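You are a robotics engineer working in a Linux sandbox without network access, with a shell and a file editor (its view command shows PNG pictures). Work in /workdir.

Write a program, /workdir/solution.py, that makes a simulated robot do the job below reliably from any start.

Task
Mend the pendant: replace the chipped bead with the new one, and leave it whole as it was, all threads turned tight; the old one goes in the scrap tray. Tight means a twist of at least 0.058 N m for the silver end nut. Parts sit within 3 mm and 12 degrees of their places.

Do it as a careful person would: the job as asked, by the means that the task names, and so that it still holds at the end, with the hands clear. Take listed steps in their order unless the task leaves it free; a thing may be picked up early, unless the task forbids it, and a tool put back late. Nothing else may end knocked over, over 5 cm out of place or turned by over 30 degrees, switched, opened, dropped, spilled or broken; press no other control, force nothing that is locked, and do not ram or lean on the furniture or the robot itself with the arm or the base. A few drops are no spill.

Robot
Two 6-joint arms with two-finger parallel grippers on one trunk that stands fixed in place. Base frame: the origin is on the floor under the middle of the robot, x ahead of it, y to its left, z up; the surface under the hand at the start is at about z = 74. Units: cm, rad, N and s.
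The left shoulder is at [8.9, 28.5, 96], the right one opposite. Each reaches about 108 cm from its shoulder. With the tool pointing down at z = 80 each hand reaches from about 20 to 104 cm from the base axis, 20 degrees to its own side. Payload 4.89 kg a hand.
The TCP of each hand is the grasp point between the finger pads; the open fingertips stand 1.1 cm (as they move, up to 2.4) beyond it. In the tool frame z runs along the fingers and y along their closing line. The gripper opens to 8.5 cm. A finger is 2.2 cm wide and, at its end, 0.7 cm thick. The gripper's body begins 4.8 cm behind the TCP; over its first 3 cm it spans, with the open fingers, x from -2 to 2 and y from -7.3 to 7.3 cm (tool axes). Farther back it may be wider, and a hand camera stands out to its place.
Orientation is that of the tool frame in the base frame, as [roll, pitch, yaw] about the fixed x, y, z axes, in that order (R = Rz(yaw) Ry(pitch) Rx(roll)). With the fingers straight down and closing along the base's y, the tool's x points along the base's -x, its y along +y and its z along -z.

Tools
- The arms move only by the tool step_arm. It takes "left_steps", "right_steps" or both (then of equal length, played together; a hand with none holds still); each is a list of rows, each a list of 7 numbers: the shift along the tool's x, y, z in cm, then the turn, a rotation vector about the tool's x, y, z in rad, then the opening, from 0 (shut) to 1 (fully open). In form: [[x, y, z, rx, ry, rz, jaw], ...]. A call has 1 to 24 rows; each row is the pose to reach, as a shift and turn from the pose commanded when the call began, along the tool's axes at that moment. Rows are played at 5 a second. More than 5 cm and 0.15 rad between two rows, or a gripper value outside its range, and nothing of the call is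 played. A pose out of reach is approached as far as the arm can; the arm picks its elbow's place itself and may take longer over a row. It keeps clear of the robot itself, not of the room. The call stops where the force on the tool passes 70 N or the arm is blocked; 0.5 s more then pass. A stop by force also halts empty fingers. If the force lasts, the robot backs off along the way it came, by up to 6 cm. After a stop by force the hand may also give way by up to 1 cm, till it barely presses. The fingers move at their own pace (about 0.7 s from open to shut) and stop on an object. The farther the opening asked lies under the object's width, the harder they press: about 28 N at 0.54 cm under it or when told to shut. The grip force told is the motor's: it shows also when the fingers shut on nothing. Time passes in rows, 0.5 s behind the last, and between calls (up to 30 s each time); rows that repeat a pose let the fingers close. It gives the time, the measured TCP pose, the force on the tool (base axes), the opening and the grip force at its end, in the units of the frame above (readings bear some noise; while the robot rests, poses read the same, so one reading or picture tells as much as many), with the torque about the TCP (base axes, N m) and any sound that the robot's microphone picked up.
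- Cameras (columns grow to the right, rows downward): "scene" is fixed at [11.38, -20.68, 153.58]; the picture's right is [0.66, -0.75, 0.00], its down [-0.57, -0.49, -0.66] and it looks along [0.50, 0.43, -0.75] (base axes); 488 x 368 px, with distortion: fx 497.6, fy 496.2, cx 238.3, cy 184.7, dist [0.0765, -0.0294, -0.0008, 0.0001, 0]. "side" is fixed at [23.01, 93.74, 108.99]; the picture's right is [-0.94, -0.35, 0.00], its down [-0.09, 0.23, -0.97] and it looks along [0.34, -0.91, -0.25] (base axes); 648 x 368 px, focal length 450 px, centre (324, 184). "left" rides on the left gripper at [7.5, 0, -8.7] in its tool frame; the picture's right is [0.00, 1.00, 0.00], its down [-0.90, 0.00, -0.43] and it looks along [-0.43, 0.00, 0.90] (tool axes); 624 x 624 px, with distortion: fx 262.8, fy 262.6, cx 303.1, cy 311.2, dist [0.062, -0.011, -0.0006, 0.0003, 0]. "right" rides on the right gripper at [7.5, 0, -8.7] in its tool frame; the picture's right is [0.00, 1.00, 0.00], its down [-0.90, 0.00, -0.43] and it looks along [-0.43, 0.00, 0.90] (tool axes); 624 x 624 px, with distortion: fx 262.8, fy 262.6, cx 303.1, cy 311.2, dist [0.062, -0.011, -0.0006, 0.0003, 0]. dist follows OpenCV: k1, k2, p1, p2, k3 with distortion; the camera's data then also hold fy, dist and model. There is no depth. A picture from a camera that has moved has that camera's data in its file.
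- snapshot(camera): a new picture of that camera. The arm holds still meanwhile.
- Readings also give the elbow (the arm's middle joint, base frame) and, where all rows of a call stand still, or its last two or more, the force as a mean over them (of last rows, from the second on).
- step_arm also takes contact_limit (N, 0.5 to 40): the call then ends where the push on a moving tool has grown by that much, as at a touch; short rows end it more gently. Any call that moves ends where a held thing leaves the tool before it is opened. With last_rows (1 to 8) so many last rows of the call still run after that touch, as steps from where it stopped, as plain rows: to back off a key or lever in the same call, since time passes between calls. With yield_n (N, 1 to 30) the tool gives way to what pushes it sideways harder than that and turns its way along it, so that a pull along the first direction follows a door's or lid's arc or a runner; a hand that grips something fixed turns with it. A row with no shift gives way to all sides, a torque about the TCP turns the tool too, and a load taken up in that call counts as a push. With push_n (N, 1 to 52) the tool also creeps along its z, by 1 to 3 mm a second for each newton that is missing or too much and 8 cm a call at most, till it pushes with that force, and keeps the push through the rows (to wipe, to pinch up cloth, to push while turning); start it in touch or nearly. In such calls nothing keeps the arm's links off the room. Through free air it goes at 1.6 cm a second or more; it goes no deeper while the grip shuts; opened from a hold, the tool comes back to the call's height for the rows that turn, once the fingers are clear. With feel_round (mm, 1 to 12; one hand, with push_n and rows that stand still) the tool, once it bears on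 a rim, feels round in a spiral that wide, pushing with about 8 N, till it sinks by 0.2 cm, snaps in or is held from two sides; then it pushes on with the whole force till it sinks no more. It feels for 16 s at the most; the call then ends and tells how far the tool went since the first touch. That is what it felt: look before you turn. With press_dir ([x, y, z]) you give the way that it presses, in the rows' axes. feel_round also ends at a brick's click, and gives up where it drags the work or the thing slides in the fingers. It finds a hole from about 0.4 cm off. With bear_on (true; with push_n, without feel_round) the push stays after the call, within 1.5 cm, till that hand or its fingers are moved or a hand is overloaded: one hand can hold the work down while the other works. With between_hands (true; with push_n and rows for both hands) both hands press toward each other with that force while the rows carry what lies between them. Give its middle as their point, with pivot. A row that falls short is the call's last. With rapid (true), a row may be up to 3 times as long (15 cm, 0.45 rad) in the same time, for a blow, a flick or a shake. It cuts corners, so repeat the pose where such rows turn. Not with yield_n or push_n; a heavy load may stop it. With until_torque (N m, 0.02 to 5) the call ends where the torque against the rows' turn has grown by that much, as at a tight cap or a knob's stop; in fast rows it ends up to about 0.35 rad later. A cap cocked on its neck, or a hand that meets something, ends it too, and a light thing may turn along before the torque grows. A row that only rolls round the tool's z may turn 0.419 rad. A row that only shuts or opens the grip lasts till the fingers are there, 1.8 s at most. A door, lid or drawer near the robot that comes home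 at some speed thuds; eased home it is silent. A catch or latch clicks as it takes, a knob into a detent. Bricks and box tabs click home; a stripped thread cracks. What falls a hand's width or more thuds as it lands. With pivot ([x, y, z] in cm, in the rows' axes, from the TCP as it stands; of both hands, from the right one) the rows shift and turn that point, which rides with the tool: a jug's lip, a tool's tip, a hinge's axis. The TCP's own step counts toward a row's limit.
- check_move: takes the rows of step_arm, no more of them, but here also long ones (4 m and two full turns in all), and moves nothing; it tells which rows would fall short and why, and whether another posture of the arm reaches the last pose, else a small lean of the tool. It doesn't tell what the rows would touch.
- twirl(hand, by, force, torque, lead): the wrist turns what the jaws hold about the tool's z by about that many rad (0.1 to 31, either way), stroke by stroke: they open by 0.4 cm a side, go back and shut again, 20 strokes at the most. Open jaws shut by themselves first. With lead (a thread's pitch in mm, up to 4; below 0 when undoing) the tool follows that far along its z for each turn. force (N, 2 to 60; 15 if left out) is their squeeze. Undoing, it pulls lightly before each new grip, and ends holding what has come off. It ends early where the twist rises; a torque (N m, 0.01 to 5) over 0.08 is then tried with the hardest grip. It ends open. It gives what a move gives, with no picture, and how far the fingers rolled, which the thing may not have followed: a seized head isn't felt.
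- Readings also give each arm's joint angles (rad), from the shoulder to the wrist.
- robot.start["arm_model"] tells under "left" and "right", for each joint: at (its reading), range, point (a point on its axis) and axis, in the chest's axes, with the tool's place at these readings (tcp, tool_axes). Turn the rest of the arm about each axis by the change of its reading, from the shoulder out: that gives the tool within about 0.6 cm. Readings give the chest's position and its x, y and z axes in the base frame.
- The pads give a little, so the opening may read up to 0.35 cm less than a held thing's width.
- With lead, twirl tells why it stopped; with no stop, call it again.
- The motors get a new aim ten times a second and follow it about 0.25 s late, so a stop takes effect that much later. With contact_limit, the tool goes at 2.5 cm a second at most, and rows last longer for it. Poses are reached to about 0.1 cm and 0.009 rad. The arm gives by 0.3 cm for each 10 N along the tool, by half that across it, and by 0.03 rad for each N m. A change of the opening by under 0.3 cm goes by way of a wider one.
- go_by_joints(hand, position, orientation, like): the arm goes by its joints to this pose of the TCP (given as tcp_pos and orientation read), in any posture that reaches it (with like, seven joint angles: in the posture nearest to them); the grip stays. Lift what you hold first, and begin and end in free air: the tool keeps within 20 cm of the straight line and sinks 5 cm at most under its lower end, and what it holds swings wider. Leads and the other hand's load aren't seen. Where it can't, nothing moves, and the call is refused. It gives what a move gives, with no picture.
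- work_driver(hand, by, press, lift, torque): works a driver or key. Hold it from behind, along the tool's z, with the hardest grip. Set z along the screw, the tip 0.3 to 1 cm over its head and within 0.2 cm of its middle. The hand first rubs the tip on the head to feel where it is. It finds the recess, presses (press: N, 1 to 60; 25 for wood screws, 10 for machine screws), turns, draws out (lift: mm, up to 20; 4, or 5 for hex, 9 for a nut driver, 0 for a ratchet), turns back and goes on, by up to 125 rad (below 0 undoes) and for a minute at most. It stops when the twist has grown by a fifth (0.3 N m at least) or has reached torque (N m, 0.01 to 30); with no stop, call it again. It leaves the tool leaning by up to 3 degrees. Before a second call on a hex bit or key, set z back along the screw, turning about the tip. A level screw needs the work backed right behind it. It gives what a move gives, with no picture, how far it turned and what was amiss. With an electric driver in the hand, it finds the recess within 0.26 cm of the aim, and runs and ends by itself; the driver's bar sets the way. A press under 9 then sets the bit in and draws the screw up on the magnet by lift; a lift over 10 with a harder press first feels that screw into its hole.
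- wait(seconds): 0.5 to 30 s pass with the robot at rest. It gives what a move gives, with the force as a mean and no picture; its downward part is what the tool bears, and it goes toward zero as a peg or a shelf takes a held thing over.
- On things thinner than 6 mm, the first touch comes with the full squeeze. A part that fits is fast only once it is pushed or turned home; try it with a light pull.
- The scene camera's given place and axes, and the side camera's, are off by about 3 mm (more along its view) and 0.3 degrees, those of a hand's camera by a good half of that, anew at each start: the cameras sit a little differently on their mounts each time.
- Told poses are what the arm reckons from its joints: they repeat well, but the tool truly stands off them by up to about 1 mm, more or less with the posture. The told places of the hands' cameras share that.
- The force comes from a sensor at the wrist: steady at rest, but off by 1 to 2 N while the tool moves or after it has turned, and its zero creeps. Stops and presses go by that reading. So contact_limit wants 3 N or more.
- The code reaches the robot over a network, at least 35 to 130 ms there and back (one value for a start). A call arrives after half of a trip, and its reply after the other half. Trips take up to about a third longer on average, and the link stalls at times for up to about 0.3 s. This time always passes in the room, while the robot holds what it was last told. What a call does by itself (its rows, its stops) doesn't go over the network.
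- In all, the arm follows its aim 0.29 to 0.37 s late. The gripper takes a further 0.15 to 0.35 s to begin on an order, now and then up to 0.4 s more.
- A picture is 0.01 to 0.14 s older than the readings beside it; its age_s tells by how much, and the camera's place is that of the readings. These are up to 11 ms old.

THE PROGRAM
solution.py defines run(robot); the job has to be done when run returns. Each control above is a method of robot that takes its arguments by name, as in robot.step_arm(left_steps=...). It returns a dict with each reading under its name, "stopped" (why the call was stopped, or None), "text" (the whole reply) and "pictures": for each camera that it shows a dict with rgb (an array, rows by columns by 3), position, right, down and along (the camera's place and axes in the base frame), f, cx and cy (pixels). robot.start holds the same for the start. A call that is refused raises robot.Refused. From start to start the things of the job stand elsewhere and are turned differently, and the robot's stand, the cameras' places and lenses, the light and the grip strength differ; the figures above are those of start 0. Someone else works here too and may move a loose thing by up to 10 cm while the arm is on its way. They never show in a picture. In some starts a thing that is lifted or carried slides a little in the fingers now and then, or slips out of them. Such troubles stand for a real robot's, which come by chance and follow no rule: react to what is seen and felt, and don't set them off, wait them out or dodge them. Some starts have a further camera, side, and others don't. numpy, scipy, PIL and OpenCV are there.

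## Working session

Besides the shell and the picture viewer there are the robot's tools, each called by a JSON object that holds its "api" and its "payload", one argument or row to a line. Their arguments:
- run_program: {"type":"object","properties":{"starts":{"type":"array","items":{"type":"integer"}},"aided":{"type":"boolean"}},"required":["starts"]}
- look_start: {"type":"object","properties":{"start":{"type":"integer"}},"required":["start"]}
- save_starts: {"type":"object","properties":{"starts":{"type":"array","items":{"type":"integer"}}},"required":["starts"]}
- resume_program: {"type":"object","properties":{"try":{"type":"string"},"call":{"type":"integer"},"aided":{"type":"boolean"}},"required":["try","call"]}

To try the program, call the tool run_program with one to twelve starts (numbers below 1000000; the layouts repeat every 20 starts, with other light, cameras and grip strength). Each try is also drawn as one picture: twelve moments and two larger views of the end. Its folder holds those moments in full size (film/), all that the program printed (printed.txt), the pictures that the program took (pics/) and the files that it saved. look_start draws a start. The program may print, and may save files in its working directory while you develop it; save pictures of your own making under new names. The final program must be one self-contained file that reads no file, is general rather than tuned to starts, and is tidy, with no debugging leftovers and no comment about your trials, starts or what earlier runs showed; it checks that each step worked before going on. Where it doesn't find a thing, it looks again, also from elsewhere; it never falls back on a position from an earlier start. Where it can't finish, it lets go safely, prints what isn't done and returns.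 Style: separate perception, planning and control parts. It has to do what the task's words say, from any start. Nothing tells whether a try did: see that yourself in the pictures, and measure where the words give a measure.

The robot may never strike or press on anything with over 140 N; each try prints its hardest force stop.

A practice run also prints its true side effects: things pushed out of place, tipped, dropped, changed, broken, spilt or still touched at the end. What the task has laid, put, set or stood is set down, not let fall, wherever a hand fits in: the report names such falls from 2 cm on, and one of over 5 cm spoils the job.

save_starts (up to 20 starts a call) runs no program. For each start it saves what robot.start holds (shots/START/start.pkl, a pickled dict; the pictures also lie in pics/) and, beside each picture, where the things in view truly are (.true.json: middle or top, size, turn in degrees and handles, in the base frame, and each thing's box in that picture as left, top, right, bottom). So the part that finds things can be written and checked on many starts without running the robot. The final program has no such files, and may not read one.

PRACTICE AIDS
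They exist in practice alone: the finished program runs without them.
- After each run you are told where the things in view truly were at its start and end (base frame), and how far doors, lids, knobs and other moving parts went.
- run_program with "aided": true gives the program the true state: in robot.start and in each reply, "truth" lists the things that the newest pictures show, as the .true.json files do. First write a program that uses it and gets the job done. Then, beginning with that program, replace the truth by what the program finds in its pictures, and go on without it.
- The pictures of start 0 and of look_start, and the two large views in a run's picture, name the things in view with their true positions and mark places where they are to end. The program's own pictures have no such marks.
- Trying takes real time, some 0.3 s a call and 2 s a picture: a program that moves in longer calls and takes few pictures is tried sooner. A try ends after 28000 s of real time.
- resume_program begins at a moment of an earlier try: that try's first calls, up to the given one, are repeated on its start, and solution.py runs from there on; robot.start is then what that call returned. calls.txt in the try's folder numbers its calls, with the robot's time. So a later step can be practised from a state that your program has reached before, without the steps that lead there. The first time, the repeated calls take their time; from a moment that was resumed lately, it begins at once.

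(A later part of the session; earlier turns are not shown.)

```bash
cd /workdir; mkdir -p dev out; cat > dev/common.py <<'E'
import pickle, json, glob, numpy as np, cv2
def load(s):
    st=pickle.load(open(f'/workdir/shots/{s}/start.pkl','rb'))
    T={}
    for f in glob.glob(f'/workdir/shots/{s}/pics/*.true.json'):
        for t in json.load(open(f))['things']: T[t['name']]=t
    return st,T
def tile(ims,n):
    h=max(i.shape[0] for i in ims); w=max(i.shape[1] for i in ims)
    r=(len(ims)+n-1)//n
    o=np.zeros((r*h,n*w,3),np.uint8)
    for k,i in enumerate(ims):
        if i.ndim==2: i=np.dstack([i]*3)
        o[k//n*h:k//n*h+i.shape[0],k%n*w:k%n*w+i.shape[1]]=i
    return o
def save(n,im): cv2.imwrite('/workdir/out/'+n,np.ascontiguousarray(im[...,::-1]))
E
cat > dev/t1.py <<'E'
from common import *
for s in range(20):
    st,T=load(s)
    print('==',s,{c:(p['rgb'].shape[:2],p['f']) for c,p in st['pictures'].items()},st['left_tcp_pos'],st['right_tcp_pos'],st['left_orientation'],st['right_orientation'],st['chest position'], st['pictures']['scene']['position'])
    for n,t in sorted(T.items(),key=lambda x:(x[1].get('centre',[0,0,0])[1],x[1].get('centre',[0,0,0])[2])):
        if 'centre' in t: print('   ',n,t['centre'],t['size'],t['yaw'],t['tilt'])
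E
cd dev; python3 t1.py; python3 -V; python3 -c "help('modules')" 2>/dev/null | tr -s ' ' '\n' | grep -iE 'torch|numba|sklearn|skimage|matplotlib|jax|mujoco'
```

```text
== 0 {'scene': ((368, 488), 497.6), 'right': ((624, 624), 262.8), 'left': ((624, 624), 262.8), 'side': ((368, 648), 450.5)} [55.8, 38.94, 102.82] [55.27, -9.2, 110.69] [-3.142, 0.0, -3.141] [-3.141, 0.0, -3.14] [0.0, -0.01, 96.0] [ 11.38 -20.68 153.58]
    scrap tray [47.2, 7.1, 75.1] [10.0, 7.5, 2.2] -38.0 0
    red bead [51.0, 16.0, 78.5] [1.8, 1.7, 1.3] -90.0 0
    orange bead [51.0, 16.0, 79.8] [1.8, 1.7, 1.3] -90.0 0
    pendant bar [51.0, 16.0, 80.5] [1.6, 1.6, 9.1] -90.0 0
    green bead [51.0, 16.0, 81.1] [1.8, 1.7, 1.3] -90.0 0
    chipped bead [51.0, 16.0, 82.4] [1.8, 1.7, 1.3] -90.0 0
    purple bead [51.0, 16.0, 83.7] [1.8, 1.7, 1.3] -90.0 0
    silver end nut [51.0, 16.0, 85.2] [1.5, 1.4, 1.7] -90.0 0
    leaflet [82.4, 20.9, 87.3] [42.0, 19.3, 26.5] -94.0 0
    bead board [50.0, 33.0, 75.0] [15.0, 5.0, 2.0] -90.0 0
    new bead [53.3, 46.3, 74.6] [1.8, 1.7, 1.3] -14.0 0
    purple amethyst stone [45.0, 67.0, 74.7] [1.8, 1.8, 1.4] -90.0 0
    red carnelian stone [53.0, 67.0, 74.8] [2.6, 2.6, 1.5] -90.0 0
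    teal turquoise stone [59.0, 73.0, 74.7] [2.2, 2.2, 1.5] -90.0 0
== 1 {'scene': ((368, 488), 497.6), 'right': ((624, 624), 262.8), 'left': ((624, 624), 262.8), 'side': ((368, 648), 466.7)} [51.64, 35.32, 107.58] [55.27, -9.24, 110.1] [3.141, 0.0, -3.14] [3.14, 0.002, 3.142] [-0.01, -0.0, 96.0] [ 27.65  74.78 146.  ]
    scrap tray [50.0, -8.0, 75.1] [10.0, 7.5, 2.2] -90.0 0
    new bead [53.4, 5.3, 74.6] [1.8, 1.7, 1.3] 126.0 0
    red bead [51.0, 11.0, 78.5] [1.8, 1.7, 1.3] -90.0 0
    orange bead [51.0, 11.0, 79.8] [1.8, 1.7, 1.3] -90.0 0
    green bead [51.0, 11.0, 81.1] [1.8, 1.7, 1.3] -90.0 0
    chipped bead [51.0, 11.0, 82.4] [1.8, 1.7, 1.3] -90.0 0
    purple bead [51.0, 11.0, 83.7] [1.8, 1.7, 1.3] -90.0 0
    silver end nut [51.0, 11.0, 85.2] [1.5, 1.4, 1.7] -90.0 0
    leaflet [74.6, 22.3, 87.3] [42.0, 19.3, 26.5] -108.0 0
    bead board [50.0, 28.0, 75.0] [15.0, 5.0, 2.0] -90.0 0
    purple amethyst stone [45.0, 62.0, 74.7] [1.8, 1.8, 1.4] -90.0 0
    red carnelian stone [53.0, 62.0, 74.8] [2.6, 2.6, 1.5] -90.0 0
== 2 {'scene': ((368, 488), 497.6), 'right': ((624, 624), 262.8), 'left': ((624, 624), 262.8), 'side': ((368, 648), 421.8)} [43.39, 45.56, 102.6] [55.95, 2.81, 107.49] [3.141, -0.002, -3.14] [3.141, 0.0, -3.142] [0.01, 0.01, 96.0] [ -3.87  68.28 141.81]
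    scrap tray [40.0, 2.0, 75.1] [10.0, 7.5, 2.2] -90.0 0
    leaflet [62.8, 16.1, 87.3] [42.0, 19.3, 26.5] -91.0 0
    new bead [48.2, 16.9, 74.6] [1.8, 1.7, 1.3] 81.0 0
    red bead [41.0, 21.0, 78.5] [1.8, 1.7, 1.3] -90.0 0
    orange bead [41.0, 21.0, 79.8] [1.8, 1.7, 1.3] -90.0 0
    green bead [41.0, 21.0, 81.1] [1.8, 1.7, 1.3] -90.0 0
    chipped bead [41.0, 21.0, 82.4] [1.8, 1.7, 1.3] -90.0 0
    purple bead [41.0, 21.0, 83.7] [1.8, 1.7, 1.3] -90.0 0
    silver end nut [41.0, 21.0, 85.2] [1.5, 1.4, 1.7] -90.0 0
    bead board [40.0, 38.0, 75.0] [15.0, 5.0, 2.0] -90.0 0
    purple amethyst stone [35.0, 72.0, 74.7] [1.8, 1.8, 1.4] -90.0 0
    red carnelian stone [43.0, 72.0, 74.8] [2.6, 2.6, 1.5] -90.0 0
    green malachite stone [37.0, 78.0, 74.6] [1.4, 1.4, 1.3] -90.0 0
    teal turquoise stone [49.0, 78.0, 74.7] [2.2, 2.2, 1.5] -90.0 0
== 3 {'scene': ((368, 488), 497.6), 'right': ((624, 624), 262.8), 'left': ((624, 624), 262.8), 'side': ((368, 648), 505.5)} [61.53, 31.06, 111.22] [66.85, -20.66, 104.7] [-3.142, -0.002, -3.14] [3.141, 0.0, 3.142] [0.0, 0.01, 96.02] [ 16.45  64.03 145.51]
    silver wire spool [92.0, -20.0, 75.3] [6.0, 6.0, 2.6] 90.0 0
    scrap tray [50.0, -8.0, 75.1] [10.0, 7.5, 2.2] -90.0 0
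    leaflet [70.4, -2.4, 87.3] [42.0, 19.3, 26.5] -103.0 0
    red bead [51.0, 11.0, 78.5] [1.8, 1.7, 1.3] -90.0 0
    orange bead [51.0, 11.0, 79.8] [1.8, 1.7, 1.3] -90.0 0
    pendant bar [51.0, 11.0, 80.5] [1.6, 1.6, 9.1] -90.0 0
    green bead [51.0, 11.0, 81.1] [1.8, 1.7, 1.3] -90.0 0
    chipped bead [51.0, 11.0, 82.4] [1.8, 1.7, 1.3] -90.0 0
    purple bead [51.0, 11.0, 83.7] [1.8, 1.7, 1.3] -90.0 0
    silver end nut [51.0, 11.0, 85.2] [1.5, 1.4, 1.7] -90.0 0
    bead board [50.0, 28.0, 75.0] [15.0, 5.0, 2.0] -90.0 0
    new bead [59.0, 35.1, 74.6] [1.8, 1.7, 1.3] 110.0 0
== 4 {'scene': ((368, 488), 437.6), 'right': ((624, 624), 262.8), 'left': ((624, 624), 262.8), 'side': ((368, 648), 505.5)} [49.87, 25.66, 112.27] [51.94, -21.13, 110.33] [-3.14, 0.0, 3.14] [-3.14, 0.001, 3.141] [0.01, -0.0, 95.99] [ 77.58 -40.66 152.41]
    scrap tray [51.4, -7.3, 75.1] [10.0, 7.5, 2.2] 17.0 0
    leaflet [76.2, 0.2, 87.3] [42.0, 19.3, 26.5] -110.0 0
    red bead [46.0, 1.0, 78.5] [1.8, 1.7, 1.3] -90.0 0
    orange bead [46.0, 1.0, 79.8] [1.8, 1.7, 1.3] -90.0 0
    green bead [46.0, 1.0, 81.1] [1.8, 1.7, 1.3] -90.0 0
    chipped bead [46.0, 1.0, 82.4] [1.8, 1.7, 1.3] -90.0 0
    purple bead [46.0, 1.0, 83.7] [1.8, 1.7, 1.3] -90.0 0
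    silver end nut [46.0, 1.0, 85.2] [1.5, 1.4, 1.7] -90.0 0
    new bead [51.8, 11.3, 74.6] [1.8, 1.7, 1.3] 2.0 0
    bead board [45.0, 18.0, 75.0] [15.0, 5.0, 2.0] -90.0 0
== 5 {'scene': ((368, 488), 497.6), 'right': ((624, 624), 262.8), 'left': ((624, 624), 262.8), 'side': ((368, 648), 505.5)} [53.0, 33.6, 106.11] [54.4, -13.41, 105.99] [-3.141, 0.002, 3.14] [3.142, 0.0, -3.141] [-0.01, 0.01, 96.0] [ 16.35 -25.75 161.31]
    scrap tray [48.8, -3.2, 75.1] [10.0, 7.5, 2.2] -21.0 0
    red bead [51.0, 6.0, 78.5] [1.8, 1.7, 1.3] -90.0 0
    orange bead [51.0, 6.0, 79.8] [1.8, 1.7, 1.3] -90.0 0
    green bead [51.0, 6.0, 81.1] [1.8, 1.7, 1.3] -90.0 0
    chipped bead [51.0, 6.0, 82.4] [1.8, 1.7, 1.3] -90.0 0
    purple bead [51.0, 6.0, 83.7] [1.8, 1.7, 1.3] -90.0 0
    silver end nut [51.0, 6.0, 85.2] [1.5, 1.4, 1.7] -90.0 0
    leaflet [81.5, 16.3, 87.3] [42.0, 19.3, 26.5] -103.0 0
    new bead [56.0, 17.7, 74.6] [1.8, 1.7, 1.3] -148.0 0
    bead board [50.0, 23.0, 75.0] [15.0, 5.0, 2.0] -90.0 0
    purple amethyst stone [45.0, 57.0, 74.7] [1.8, 1.8, 1.4] -90.0 0
    red carnelian stone [53.0, 57.0, 74.8] [2.6, 2.6, 1.5] -90.0 0
    green malachite stone [47.0, 63.0, 74.6] [1.4, 1.4, 1.3] -90.0 0
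    teal turquoise stone [59.0, 63.0, 74.7] [2.2, 2.2, 1.5] -90.0 0
== 6 {'scene': ((368, 488), 497.6), 'right': ((624, 624), 262.8), 'left': ((624, 624), 262.8), 'side': ((368, 648), 486.9)} [46.78, 48.32, 106.37] [47.42, -0.03, 111.43] [3.141, 0.0, -3.142] [3.14, 0.0, -3.141] [-0.01, -0.02, 96.01] [ 19.85  89.12 133.49]
    scrap tray [50.0, 2.0, 75.1] [10.0, 7.5, 2.2] -90.0 0
    new bead [51.8, 13.0, 74.6] [1.8, 1.7, 1.3] 119.0 0
    red bead [51.0, 21.0, 78.5] [1.8, 1.7, 1.3] -90.0 0
    orange bead [51.0, 21.0, 79.8] [1.8, 1.7, 1.3] -90.0 0
    green bead [51.0, 21.0, 81.1] [1.8, 1.7, 1.3] -90.0 0
    chipped bead [51.0, 21.0, 82.4] [1.8, 1.7, 1.3] -90.0 0
    purple bead [51.0, 21.0, 83.7] [1.8, 1.7, 1.3] -90.0 0
    silver end nut [51.0, 21.0, 85.2] [1.5, 1.4, 1.7] -90.0 0
    leaflet [66.9, 31.9, 87.3] [42.0, 19.3, 26.5] -90.0 0
    bead board [50.0, 38.0, 75.0] [15.0, 5.0, 2.0] -90.0 0
    purple amethyst stone [45.0, 72.0, 74.7] [1.8, 1.8, 1.4] -90.0 0
    red carnelian stone [53.0, 72.0, 74.8] [2.6, 2.6, 1.5] -90.0 0
    green malachite stone [47.0, 78.0, 74.6] [1.4, 1.4, 1.3] -90.0 0
== 7 {'scene': ((368, 488), 497.6), 'right': ((624, 624), 262.8), 'left': ((624, 624), 262.8), 'side': ((368, 648), 435.4)} [60.36, 48.87, 109.56] [55.41, -8.27, 111.14] [3.141, 0.0, -3.141] [3.141, -0.002, 3.141] [-0.0, -0.02, 95.99] [ 27.64 101.78 111.8 ]
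    scrap tray [40.0, -8.0, 75.1] [10.0, 7.5, 2.2] -90.0 0
    leaflet [68.3, 10.3, 87.3] [42.0, 19.3, 26.5] -96.0 0
    red bead [41.0, 11.0, 78.5] [1.8, 1.7, 1.3] -90.0 0
    orange bead [41.0, 11.0, 79.8] [1.8, 1.7, 1.3] -90.0 0
    green bead [41.0, 11.0, 81.1] [1.8, 1.7, 1.3] -90.0 0
    chipped bead [41.0, 11.0, 82.4] [1.8, 1.7, 1.3] -90.0 0
    purple bead [41.0, 11.0, 83.7] [1.8, 1.7, 1.3] -90.0 0
    silver end nut [41.0, 11.0, 85.2] [1.5, 1.4, 1.7] -90.0 0
    new bead [47.9, 32.7, 74.6] [1.8, 1.7, 1.3] -9.0 0
    ring mandrel [80.0, 50.0, 82.6] [6.0, 6.0, 17.2] -90.0 0
    red carnelian stone [43.0, 62.0, 74.8] [2.6, 2.6, 1.5] -90.0 0
    teal turquoise stone [49.0, 68.0, 74.7] [2.2, 2.2, 1.5] -90.0 0
== 8 {'scene': ((368, 488), 497.6), 'right': ((624, 624), 262.8), 'left': ((624, 624), 262.8), 'side': ((368, 648), 483.1)} [55.34, 31.37, 110.4] [64.5, -20.13, 105.93] [3.141, 0.0, 3.14] [-3.142, 0.0, -3.141] [0.0, 0.0, 96.02] [ 57.61  64.18 149.79]
    silver wire spool [82.0, -25.0, 75.3] [6.0, 6.0, 2.6] 90.0 0
    scrap tray [40.0, -13.0, 75.1] [10.0, 7.5, 2.2] -90.0 0
    leaflet [63.8, -2.5, 87.3] [42.0, 19.3, 26.5] -90.0 0
    new bead [40.4, -2.1, 74.6] [1.8, 1.7, 1.3] 19.0 0
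    red bead [41.0, 6.0, 78.5] [1.8, 1.7, 1.3] -90.0 0
    orange bead [41.0, 6.0, 79.8] [1.8, 1.7, 1.3] -90.0 0
    pendant bar [41.0, 6.0, 80.5] [1.6, 1.6, 9.1] -90.0 0
    green bead [41.0, 6.0, 81.1] [1.8, 1.7, 1.3] -90.0 0
    chipped bead [41.0, 6.0, 82.4] [1.8, 1.7, 1.3] -90.0 0
    purple bead [41.0, 6.0, 83.7] [1.8, 1.7, 1.3] -90.0 0
    silver end nut [41.0, 6.0, 85.2] [1.5, 1.4, 1.7] -90.0 0
    bead board [40.0, 23.0, 75.0] [15.0, 5.0, 2.0] -90.0 0
    ring mandrel [80.0, 45.0, 82.6] [6.0, 6.0, 17.2] -90.0 0
== 9 {'scene': ((368, 488), 448.9), 'right': ((624, 624), 262.8), 'left': ((624, 624), 262.8), 'side': ((368, 648), 483.2)} [49.06, 37.2, 104.51] [54.19, -14.57, 113.24] [-3.14, -0.002, -3.138] [3.138, -0.003, 3.136] [-0.0, -0.01, 96.0] [ 16.2  -36.94 158.71]
    scrap tray [40.0, -8.0, 75.1] [10.0, 7.5, 2.2] -90.0 0
    new bead [35.0, 8.9, 74.6] [1.8, 1.7, 1.3] -63.0 0
    red bead [41.0, 11.0, 78.5] [1.8, 1.7, 1.3] -90.0 0
    orange bead [41.0, 11.0, 79.8] [1.8, 1.7, 1.3] -90.0 0
    pendant bar [41.0, 11.0, 80.5] [1.6, 1.6, 9.1] -90.0 0
    green bead [41.0, 11.0, 81.1] [1.8, 1.7, 1.3] -90.0 0
    chipped bead [41.0, 11.0, 82.4] [1.8, 1.7, 1.3] -90.0 0
    purple bead [41.0, 11.0, 83.7] [1.8, 1.7, 1.3] -90.0 0
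    silver end nut [41.0, 11.0, 85.2] [1.5, 1.4, 1.7] -90.0 0
    leaflet [62.0, 22.7, 87.3] [42.0, 19.3, 26.5] -82.0 0
    bead board [40.0, 28.0, 75.0] [15.0, 5.0, 2.0] -90.0 0
    ring mandrel [80.0, 50.0, 82.6] [6.0, 6.0, 17.2] -90.0 0
    purple amethyst stone [35.0, 62.0, 74.7] [1.8, 1.8, 1.4] -90.0 0
    red carnelian stone [43.0, 62.0, 74.8] [2.6, 2.6, 1.5] -90.0 0
    teal turquoise stone [49.0, 68.0, 74.7] [2.2, 2.2, 1.5] -90.0 0
== 10 {'scene': ((368, 488), 484.6), 'right': ((624, 624), 262.8), 'left': ((624, 624), 262.8), 'side': ((368, 648), 505.5)} [53.74, 15.94, 104.83] [52.16, -20.47, 112.75] [3.141, 0.0, -3.14] [3.14, 0.0, -3.141] [0.01, -0.0, 96.01] [  2.81 -51.91 131.22]
    scrap tray [50.0, -18.0, 75.1] [10.0, 7.5, 2.2] -90.0 0
    leaflet [74.2, -5.6, 87.3] [42.0, 19.3, 26.5] -95.0 0
    red bead [51.0, 1.0, 78.5] [1.8, 1.7, 1.3] -90.0 0
    orange bead [51.0, 1.0, 79.8] [1.8, 1.7, 1.3] -90.0 0
    green bead [51.0, 1.0, 81.1] [1.8, 1.7, 1.3] -90.0 0
    chipped bead [51.0, 1.0, 82.4] [1.8, 1.7, 1.3] -90.0 0
    purple bead [51.0, 1.0, 83.7] [1.8, 1.7, 1.3] -90.0 0
    silver end nut [51.0, 1.0, 85.2] [1.5, 1.4, 1.7] -90.0 0
    new bead [44.0, 1.7, 74.6] [1.8, 1.7, 1.3] -76.0 0
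    bead board [50.0, 18.0, 75.0] [15.0, 5.0, 2.0] -90.0 0
== 11 {'scene': ((368, 488), 497.6), 'right': ((624, 624), 262.8), 'left': ((624, 624), 262.8), 'side': ((368, 648), 505.5)} [48.74, 40.58, 110.74] [54.06, -14.89, 107.74] [3.14, 0.0, 3.142] [3.141, 0.0, -3.14] [0.0, 0.01, 96.01] [ 13.85  32.86 168.36]
    scrap tray [45.4, 1.1, 75.1] [10.0, 7.5, 2.2] -19.0 0
    leaflet [63.1, 6.5, 87.3] [42.0, 19.3, 26.5] -90.0 0
    red bead [46.0, 11.0, 78.5] [1.8, 1.7, 1.3] -90.0 0
    orange bead [46.0, 11.0, 79.8] [1.8, 1.7, 1.3] -90.0 0
    green bead [46.0, 11.0, 81.1] [1.8, 1.7, 1.3] -90.0 0
    chipped bead [46.0, 11.0, 82.4] [1.8, 1.7, 1.3] -90.0 0
    purple bead [46.0, 11.0, 83.7] [1.8, 1.7, 1.3] -90.0 0
    silver end nut [46.0, 11.0, 85.2] [1.5, 1.4, 1.7] -90.0 0
    bead board [45.0, 28.0, 75.0] [15.0, 5.0, 2.0] -90.0 0
    new bead [50.6, 28.5, 74.6] [1.8, 1.7, 1.3] 158.0 0
    purple amethyst stone [40.0, 62.0, 74.7] [1.8, 1.8, 1.4] -90.0 0
    red carnelian stone [48.0, 62.0, 74.8] [2.6, 2.6, 1.5] -90.0 0
== 12 {'scene': ((368, 488), 497.6), 'right': ((624, 624), 262.8), 'left': ((624, 624), 262.8), 'side': ((368, 648), 505.5)} [49.13, 43.74, 108.19] [55.45, -8.27, 104.55] [-3.141, 0.0, -3.14] [3.141, 0.0, 3.142] [0.01, -0.01, 96.01] [ 10.35  45.43 155.63]
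    red bead [51.0, 16.0, 78.5] [1.8, 1.7, 1.3] -90.0 0
    orange bead [51.0, 16.0, 79.8] [1.8, 1.7, 1.3] -90.0 0
    green bead [51.0, 16.0, 81.1] [1.8, 1.7, 1.3] -90.0 0
    chipped bead [51.0, 16.0, 82.4] [1.8, 1.7, 1.3] -90.0 0
    purple bead [51.0, 16.0, 83.7] [1.8, 1.7, 1.3] -90.0 0
    silver end nut [51.0, 16.0, 85.2] [1.5, 1.4, 1.7] -90.0 0
    leaflet [82.7, 18.3, 87.3] [42.0, 19.3, 26.5] -80.0 0
    new bead [42.4, 19.0, 74.6] [1.8, 1.7, 1.3] -133.0 0
    scrap tray [58.1, 23.6, 75.1] [10.0, 7.5, 2.2] -93.0 0
    bead board [50.0, 33.0, 75.0] [15.0, 5.0, 2.0] -90.0 0
    purple amethyst stone [45.0, 67.0, 74.7] [1.8, 1.8, 1.4] -90.0 0
    red carnelian stone [53.0, 67.0, 74.8] [2.6, 2.6, 1.5] -90.0 0
    green malachite stone [47.0, 73.0, 74.6] [1.4, 1.4, 1.3] -90.0 0
== 13 {'scene': ((368, 488), 497.6), 'right': ((624, 624), 262.8), 'left': ((624, 624), 262.8), 'side': ((368, 648), 482.3)} [67.84, 40.34, 103.47] [53.47, -16.73, 112.68] [3.141, 0.0, -3.141] [-3.142, 0.0, -3.142] [0.01, 0.02, 95.99] [  8.69  66.41 146.25]
    scrap tray [45.0, -13.0, 75.1] [10.0, 7.5, 2.2] -90.0 0
    red bead [46.0, 6.0, 78.5] [1.8, 1.7, 1.3] -90.0 0
    orange bead [46.0, 6.0, 79.8] [1.8, 1.7, 1.3] -90.0 0
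    green bead [46.0, 6.0, 81.1] [1.8, 1.7, 1.3] -90.0 0
    chipped bead [46.0, 6.0, 82.4] [1.8, 1.7, 1.3] -90.0 0
    purple bead [46.0, 6.0, 83.7] [1.8, 1.7, 1.3] -90.0 0
    silver end nut [46.0, 6.0, 85.2] [1.5, 1.4, 1.7] -90.0 0
    leaflet [66.9, 8.5, 87.3] [42.0, 19.3, 26.5] -103.0 0
    bead board [45.0, 23.0, 75.0] [15.0, 5.0, 2.0] -90.0 0
    new bead [35.9, 27.3, 74.6] [1.8, 1.7, 1.3] 31.0 0
    ring mandrel [85.0, 45.0, 82.6] [6.0, 6.0, 17.2] -90.0 0
    purple amethyst stone [40.0, 57.0, 74.7] [1.8, 1.8, 1.4] -90.0 0
    red carnelian stone [48.0, 57.0, 74.8] [2.6, 2.6, 1.5] -90.0 0
    green malachite stone [42.0, 63.0, 74.6] [1.4, 1.4, 1.3] -90.0 0
    teal turquoise stone [54.0, 63.0, 74.7] [2.2, 2.2, 1.5] -90.0 0
== 14 {'scene': ((368, 488), 497.6), 'right': ((624, 624), 262.8), 'left': ((624, 624), 262.8), 'side': ((368, 648), 505.5)} [58.64, 35.58, 111.35] [62.65, -16.67, 104.76] [-3.141, 0.0, 3.142] [-3.142, -0.002, -3.141] [-0.0, 0.01, 96.0] [ 14.91  65.39 151.58]
    silver wire spool [82.0, -20.0, 75.3] [6.0, 6.0, 2.6] 90.0 0
    scrap tray [40.0, -8.0, 75.1] [10.0, 7.5, 2.2] -90.0 0
    red bead [41.0, 11.0, 78.5] [1.8, 1.7, 1.3] -90.0 0
    orange bead [41.0, 11.0, 79.8] [1.8, 1.7, 1.3] -90.0 0
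    pendant bar [41.0, 11.0, 80.5] [1.6, 1.6, 9.1] -90.0 0
    green bead [41.0, 11.0, 81.1] [1.8, 1.7, 1.3] -90.0 0
    chipped bead [41.0, 11.0, 82.4] [1.8, 1.7, 1.3] -90.0 0
    purple bead [41.0, 11.0, 83.7] [1.8, 1.7, 1.3] -90.0 0
    silver end nut [41.0, 11.0, 85.2] [1.5, 1.4, 1.7] -90.0 0
    leaflet [61.3, 22.2, 87.3] [42.0, 19.3, 26.5] -97.0 0
    bead board [40.0, 28.0, 75.0] [15.0, 5.0, 2.0] -90.0 0
    new bead [35.1, 35.7, 74.6] [1.8, 1.7, 1.3] 95.0 0
    ring mandrel [80.0, 50.0, 82.6] [6.0, 6.0, 17.2] -90.0 0
== 15 {'scene': ((368, 488), 483.9), 'right': ((624, 624), 262.8), 'left': ((624, 624), 262.8), 'side': ((368, 648), 505.5)} [50.62, 24.03, 106.82] [54.0, -14.99, 105.19] [3.141, 0.002, 3.14] [3.142, 0.0, -3.14] [-0.01, -0.01, 95.99] [  5.17  65.07 135.02]
    scrap tray [55.1, 3.4, 75.1] [10.0, 7.5, 2.2] 151.0 0
    leaflet [77.5, 5.2, 87.3] [42.0, 19.3, 26.5] -85.0 0
    red bead [46.0, 6.0, 78.5] [1.8, 1.7, 1.3] -90.0 0
    orange bead [46.0, 6.0, 79.8] [1.8, 1.7, 1.3] -90.0 0
    green bead [46.0, 6.0, 81.1] [1.8, 1.7, 1.3] -90.0 0
    chipped bead [46.0, 6.0, 82.4] [1.8, 1.7, 1.3] -90.0 0
    purple bead [46.0, 6.0, 83.7] [1.8, 1.7, 1.3] -90.0 0
    silver end nut [46.0, 6.0, 85.2] [1.5, 1.4, 1.7] -90.0 0
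    bead board [45.0, 23.0, 75.0] [15.0, 5.0, 2.0] -90.0 0
    new bead [51.2, 31.9, 74.6] [1.8, 1.7, 1.3] 76.0 0
== 16 {'scene': ((368, 488), 497.6), 'right': ((624, 624), 262.8), 'left': ((624, 624), 262.8), 'side': ((368, 648), 505.5)} [60.9, 34.37, 113.56] [55.07, -10.19, 112.28] [-3.141, -0.002, -3.141] [3.14, 0.002, -3.141] [-0.0, -0.01, 96.01] [ 33.88 -49.85 150.26]
    scrap tray [40.0, -8.0, 75.1] [10.0, 7.5, 2.2] -90.0 0
    red bead [41.0, 11.0, 78.5] [1.8, 1.7, 1.3] -90.0 0
    orange bead [41.0, 11.0, 79.8] [1.8, 1.7, 1.3] -90.0 0
    green bead [41.0, 11.0, 81.1] [1.8, 1.7, 1.3] -90.0 0
    chipped bead [41.0, 11.0, 82.4] [1.8, 1.7, 1.3] -90.0 0
    purple bead [41.0, 11.0, 83.7] [1.8, 1.7, 1.3] -90.0 0
    silver end nut [41.0, 11.0, 85.2] [1.5, 1.4, 1.7] -90.0 0
    leaflet [69.9, 13.8, 87.3] [42.0, 19.3, 26.5] -78.0 0
    new bead [48.7, 25.5, 74.6] [1.8, 1.7, 1.3] 76.0 0
    bead board [40.0, 28.0, 75.0] [15.0, 5.0, 2.0] -90.0 0
    ring mandrel [80.0, 50.0, 82.6] [6.0, 6.0, 17.2] -90.0 0
== 17 {'scene': ((368, 488), 497.6), 'right': ((624, 624), 262.8), 'left': ((624, 624), 262.8), 'side': ((368, 648), 505.5)} [58.62, 52.48, 107.97] [54.4, -13.57, 106.54] [3.141, 0.0, 3.141] [-3.141, 0.0, 3.141] [-0.0, 0.02, 96.0] [ 14.49  96.62 114.35]
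    scrap tray [50.0, -3.0, 75.1] [10.0, 7.5, 2.2] -90.0 0
    leaflet [68.7, 11.7, 87.3] [42.0, 19.3, 26.5] -88.0 0
    red bead [51.0, 16.0, 78.5] [1.8, 1.7, 1.3] -90.0 0
    orange bead [51.0, 16.0, 79.8] [1.8, 1.7, 1.3] -90.0 0
    pendant bar [51.0, 16.0, 80.5] [1.6, 1.6, 9.1] -90.0 0
    green bead [51.0, 16.0, 81.1] [1.8, 1.7, 1.3] -90.0 0
    chipped bead [51.0, 16.0, 82.4] [1.8, 1.7, 1.3] -90.0 0
    purple bead [51.0, 16.0, 83.7] [1.8, 1.7, 1.3] -90.0 0
    silver end nut [51.0, 16.0, 85.2] [1.5, 1.4, 1.7] -90.0 0
    bead board [50.0, 33.0, 75.0] [15.0, 5.0, 2.0] -90.0 0
    new bead [57.9, 38.9, 74.6] [1.8, 1.7, 1.3] 71.0 0
    purple amethyst stone [45.0, 67.0, 74.7] [1.8, 1.8, 1.4] -90.0 0
    red carnelian stone [53.0, 67.0, 74.8] [2.6, 2.6, 1.5] -90.0 0
    green malachite stone [47.0, 73.0, 74.6] [1.4, 1.4, 1.3] -90.0 0
    teal turquoise stone [59.0, 73.0, 74.7] [2.2, 2.2, 1.5] -90.0 0
== 18 {'scene': ((368, 488), 480.2), 'right': ((624, 624), 262.8), 'left': ((624, 624), 262.8), 'side': ((368, 648), 505.5)} [57.96, 35.45, 104.46] [53.31, -17.25, 102.72] [3.141, 0.0, -3.141] [-3.142, 0.0, 3.142] [0.0, 0.0, 96.0] [ 12.63 -28.83 156.55]
    silver wire spool [87.0, -20.0, 75.3] [6.0, 6.0, 2.6] 90.0 0
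    scrap tray [45.0, -8.0, 75.1] [10.0, 7.5, 2.2] -90.0 0
    red bead [46.0, 11.0, 78.5] [1.8, 1.7, 1.3] -90.0 0
    orange bead [46.0, 11.0, 79.8] [1.8, 1.7, 1.3] -90.0 0
    pendant bar [46.0, 11.0, 80.5] [1.6, 1.6, 9.1] -90.0 0
    green bead [46.0, 11.0, 81.1] [1.8, 1.7, 1.3] -90.0 0
    chipped bead [46.0, 11.0, 82.4] [1.8, 1.7, 1.3] -90.0 0
    purple bead [46.0, 11.0, 83.7] [1.8, 1.7, 1.3] -90.0 0
    silver end nut [46.0, 11.0, 85.2] [1.5, 1.4, 1.7] -90.0 0
    leaflet [75.3, 11.1, 87.3] [42.0, 19.3, 26.5] -102.0 0
    new bead [55.4, 15.2, 74.6] [1.8, 1.7, 1.3] -56.0 0
    bead board [45.0, 28.0, 75.0] [15.0, 5.0, 2.0] -90.0 0
    ring mandrel [85.0, 50.0, 82.6] [6.0, 6.0, 17.2] -90.0 0
    purple amethyst stone [40.0, 62.0, 74.7] [1.8, 1.8, 1.4] -90.0 0
    red carnelian stone [48.0, 62.0, 74.8] [2.6, 2.6, 1.5] -90.0 0
== 19 {'scene': ((368, 488), 497.6), 'right': ((624, 624), 262.8), 'left': ((624, 624), 262.8), 'side': ((368, 648), 488.4)} [61.36, 42.07, 109.08] [55.15, -9.96, 107.31] [-3.141, -0.002, -3.14] [-3.142, 0.0, 3.142] [0.01, -0.0, 95.99] [ 12.14  71.22 146.91]
    scrap tray [45.0, -8.0, 75.1] [10.0, 7.5, 2.2] -90.0 0
    leaflet [67.0, 0.0, 87.3] [42.0, 19.3, 26.5] -98.0 0
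    new bead [50.6, 2.2, 74.6] [1.8, 1.7, 1.3] 47.0 0
    red bead [46.0, 11.0, 78.5] [1.8, 1.7, 1.3] -90.0 0
    orange bead [46.0, 11.0, 79.8] [1.8, 1.7, 1.3] -90.0 0
    pendant bar [46.0, 11.0, 80.5] [1.6, 1.6, 9.1] -90.0 0
    green bead [46.0, 11.0, 81.1] [1.8, 1.7, 1.3] -90.0 0
    chipped bead [46.0, 11.0, 82.4] [1.8, 1.7, 1.3] -90.0 0
    purple bead [46.0, 11.0, 83.7] [1.8, 1.7, 1.3] -90.0 0
    silver end nut [46.0, 11.0, 85.2] [1.5, 1.4, 1.7] -90.0 0
    bead board [45.0, 28.0, 75.0] [15.0, 5.0, 2.0] -90.0 0
    ring mandrel [85.0, 50.0, 82.6] [6.0, 6.0, 17.2] -90.0 0
    red carnelian stone [48.0, 62.0, 74.8] [2.6, 2.6, 1.5] -90.0 0
    teal turquoise stone [54.0, 68.0, 74.7] [2.2, 2.2, 1.5] -90.0 0
Python 3.13.15
mujoco
```

```bash
cd /workdir/dev; cat > t2.py <<'E'
from common import *
S=[load(s)[0] for s in range(20)]
save('scenes_a.png',tile([s['pictures']['scene']['rgb'] for s in S[:12]],4))
save('scenes_b.png',tile([s['pictures']['scene']['rgb'] for s in S[12:]],4))
save('left_a.png',tile([s['pictures']['left']['rgb'][:420] for s in S[:12]],3))
save('side_a.png',tile([s['pictures']['side']['rgb'] for s in S[:12]],3))
E
python3 t2.py
```

```text
(no output)
```

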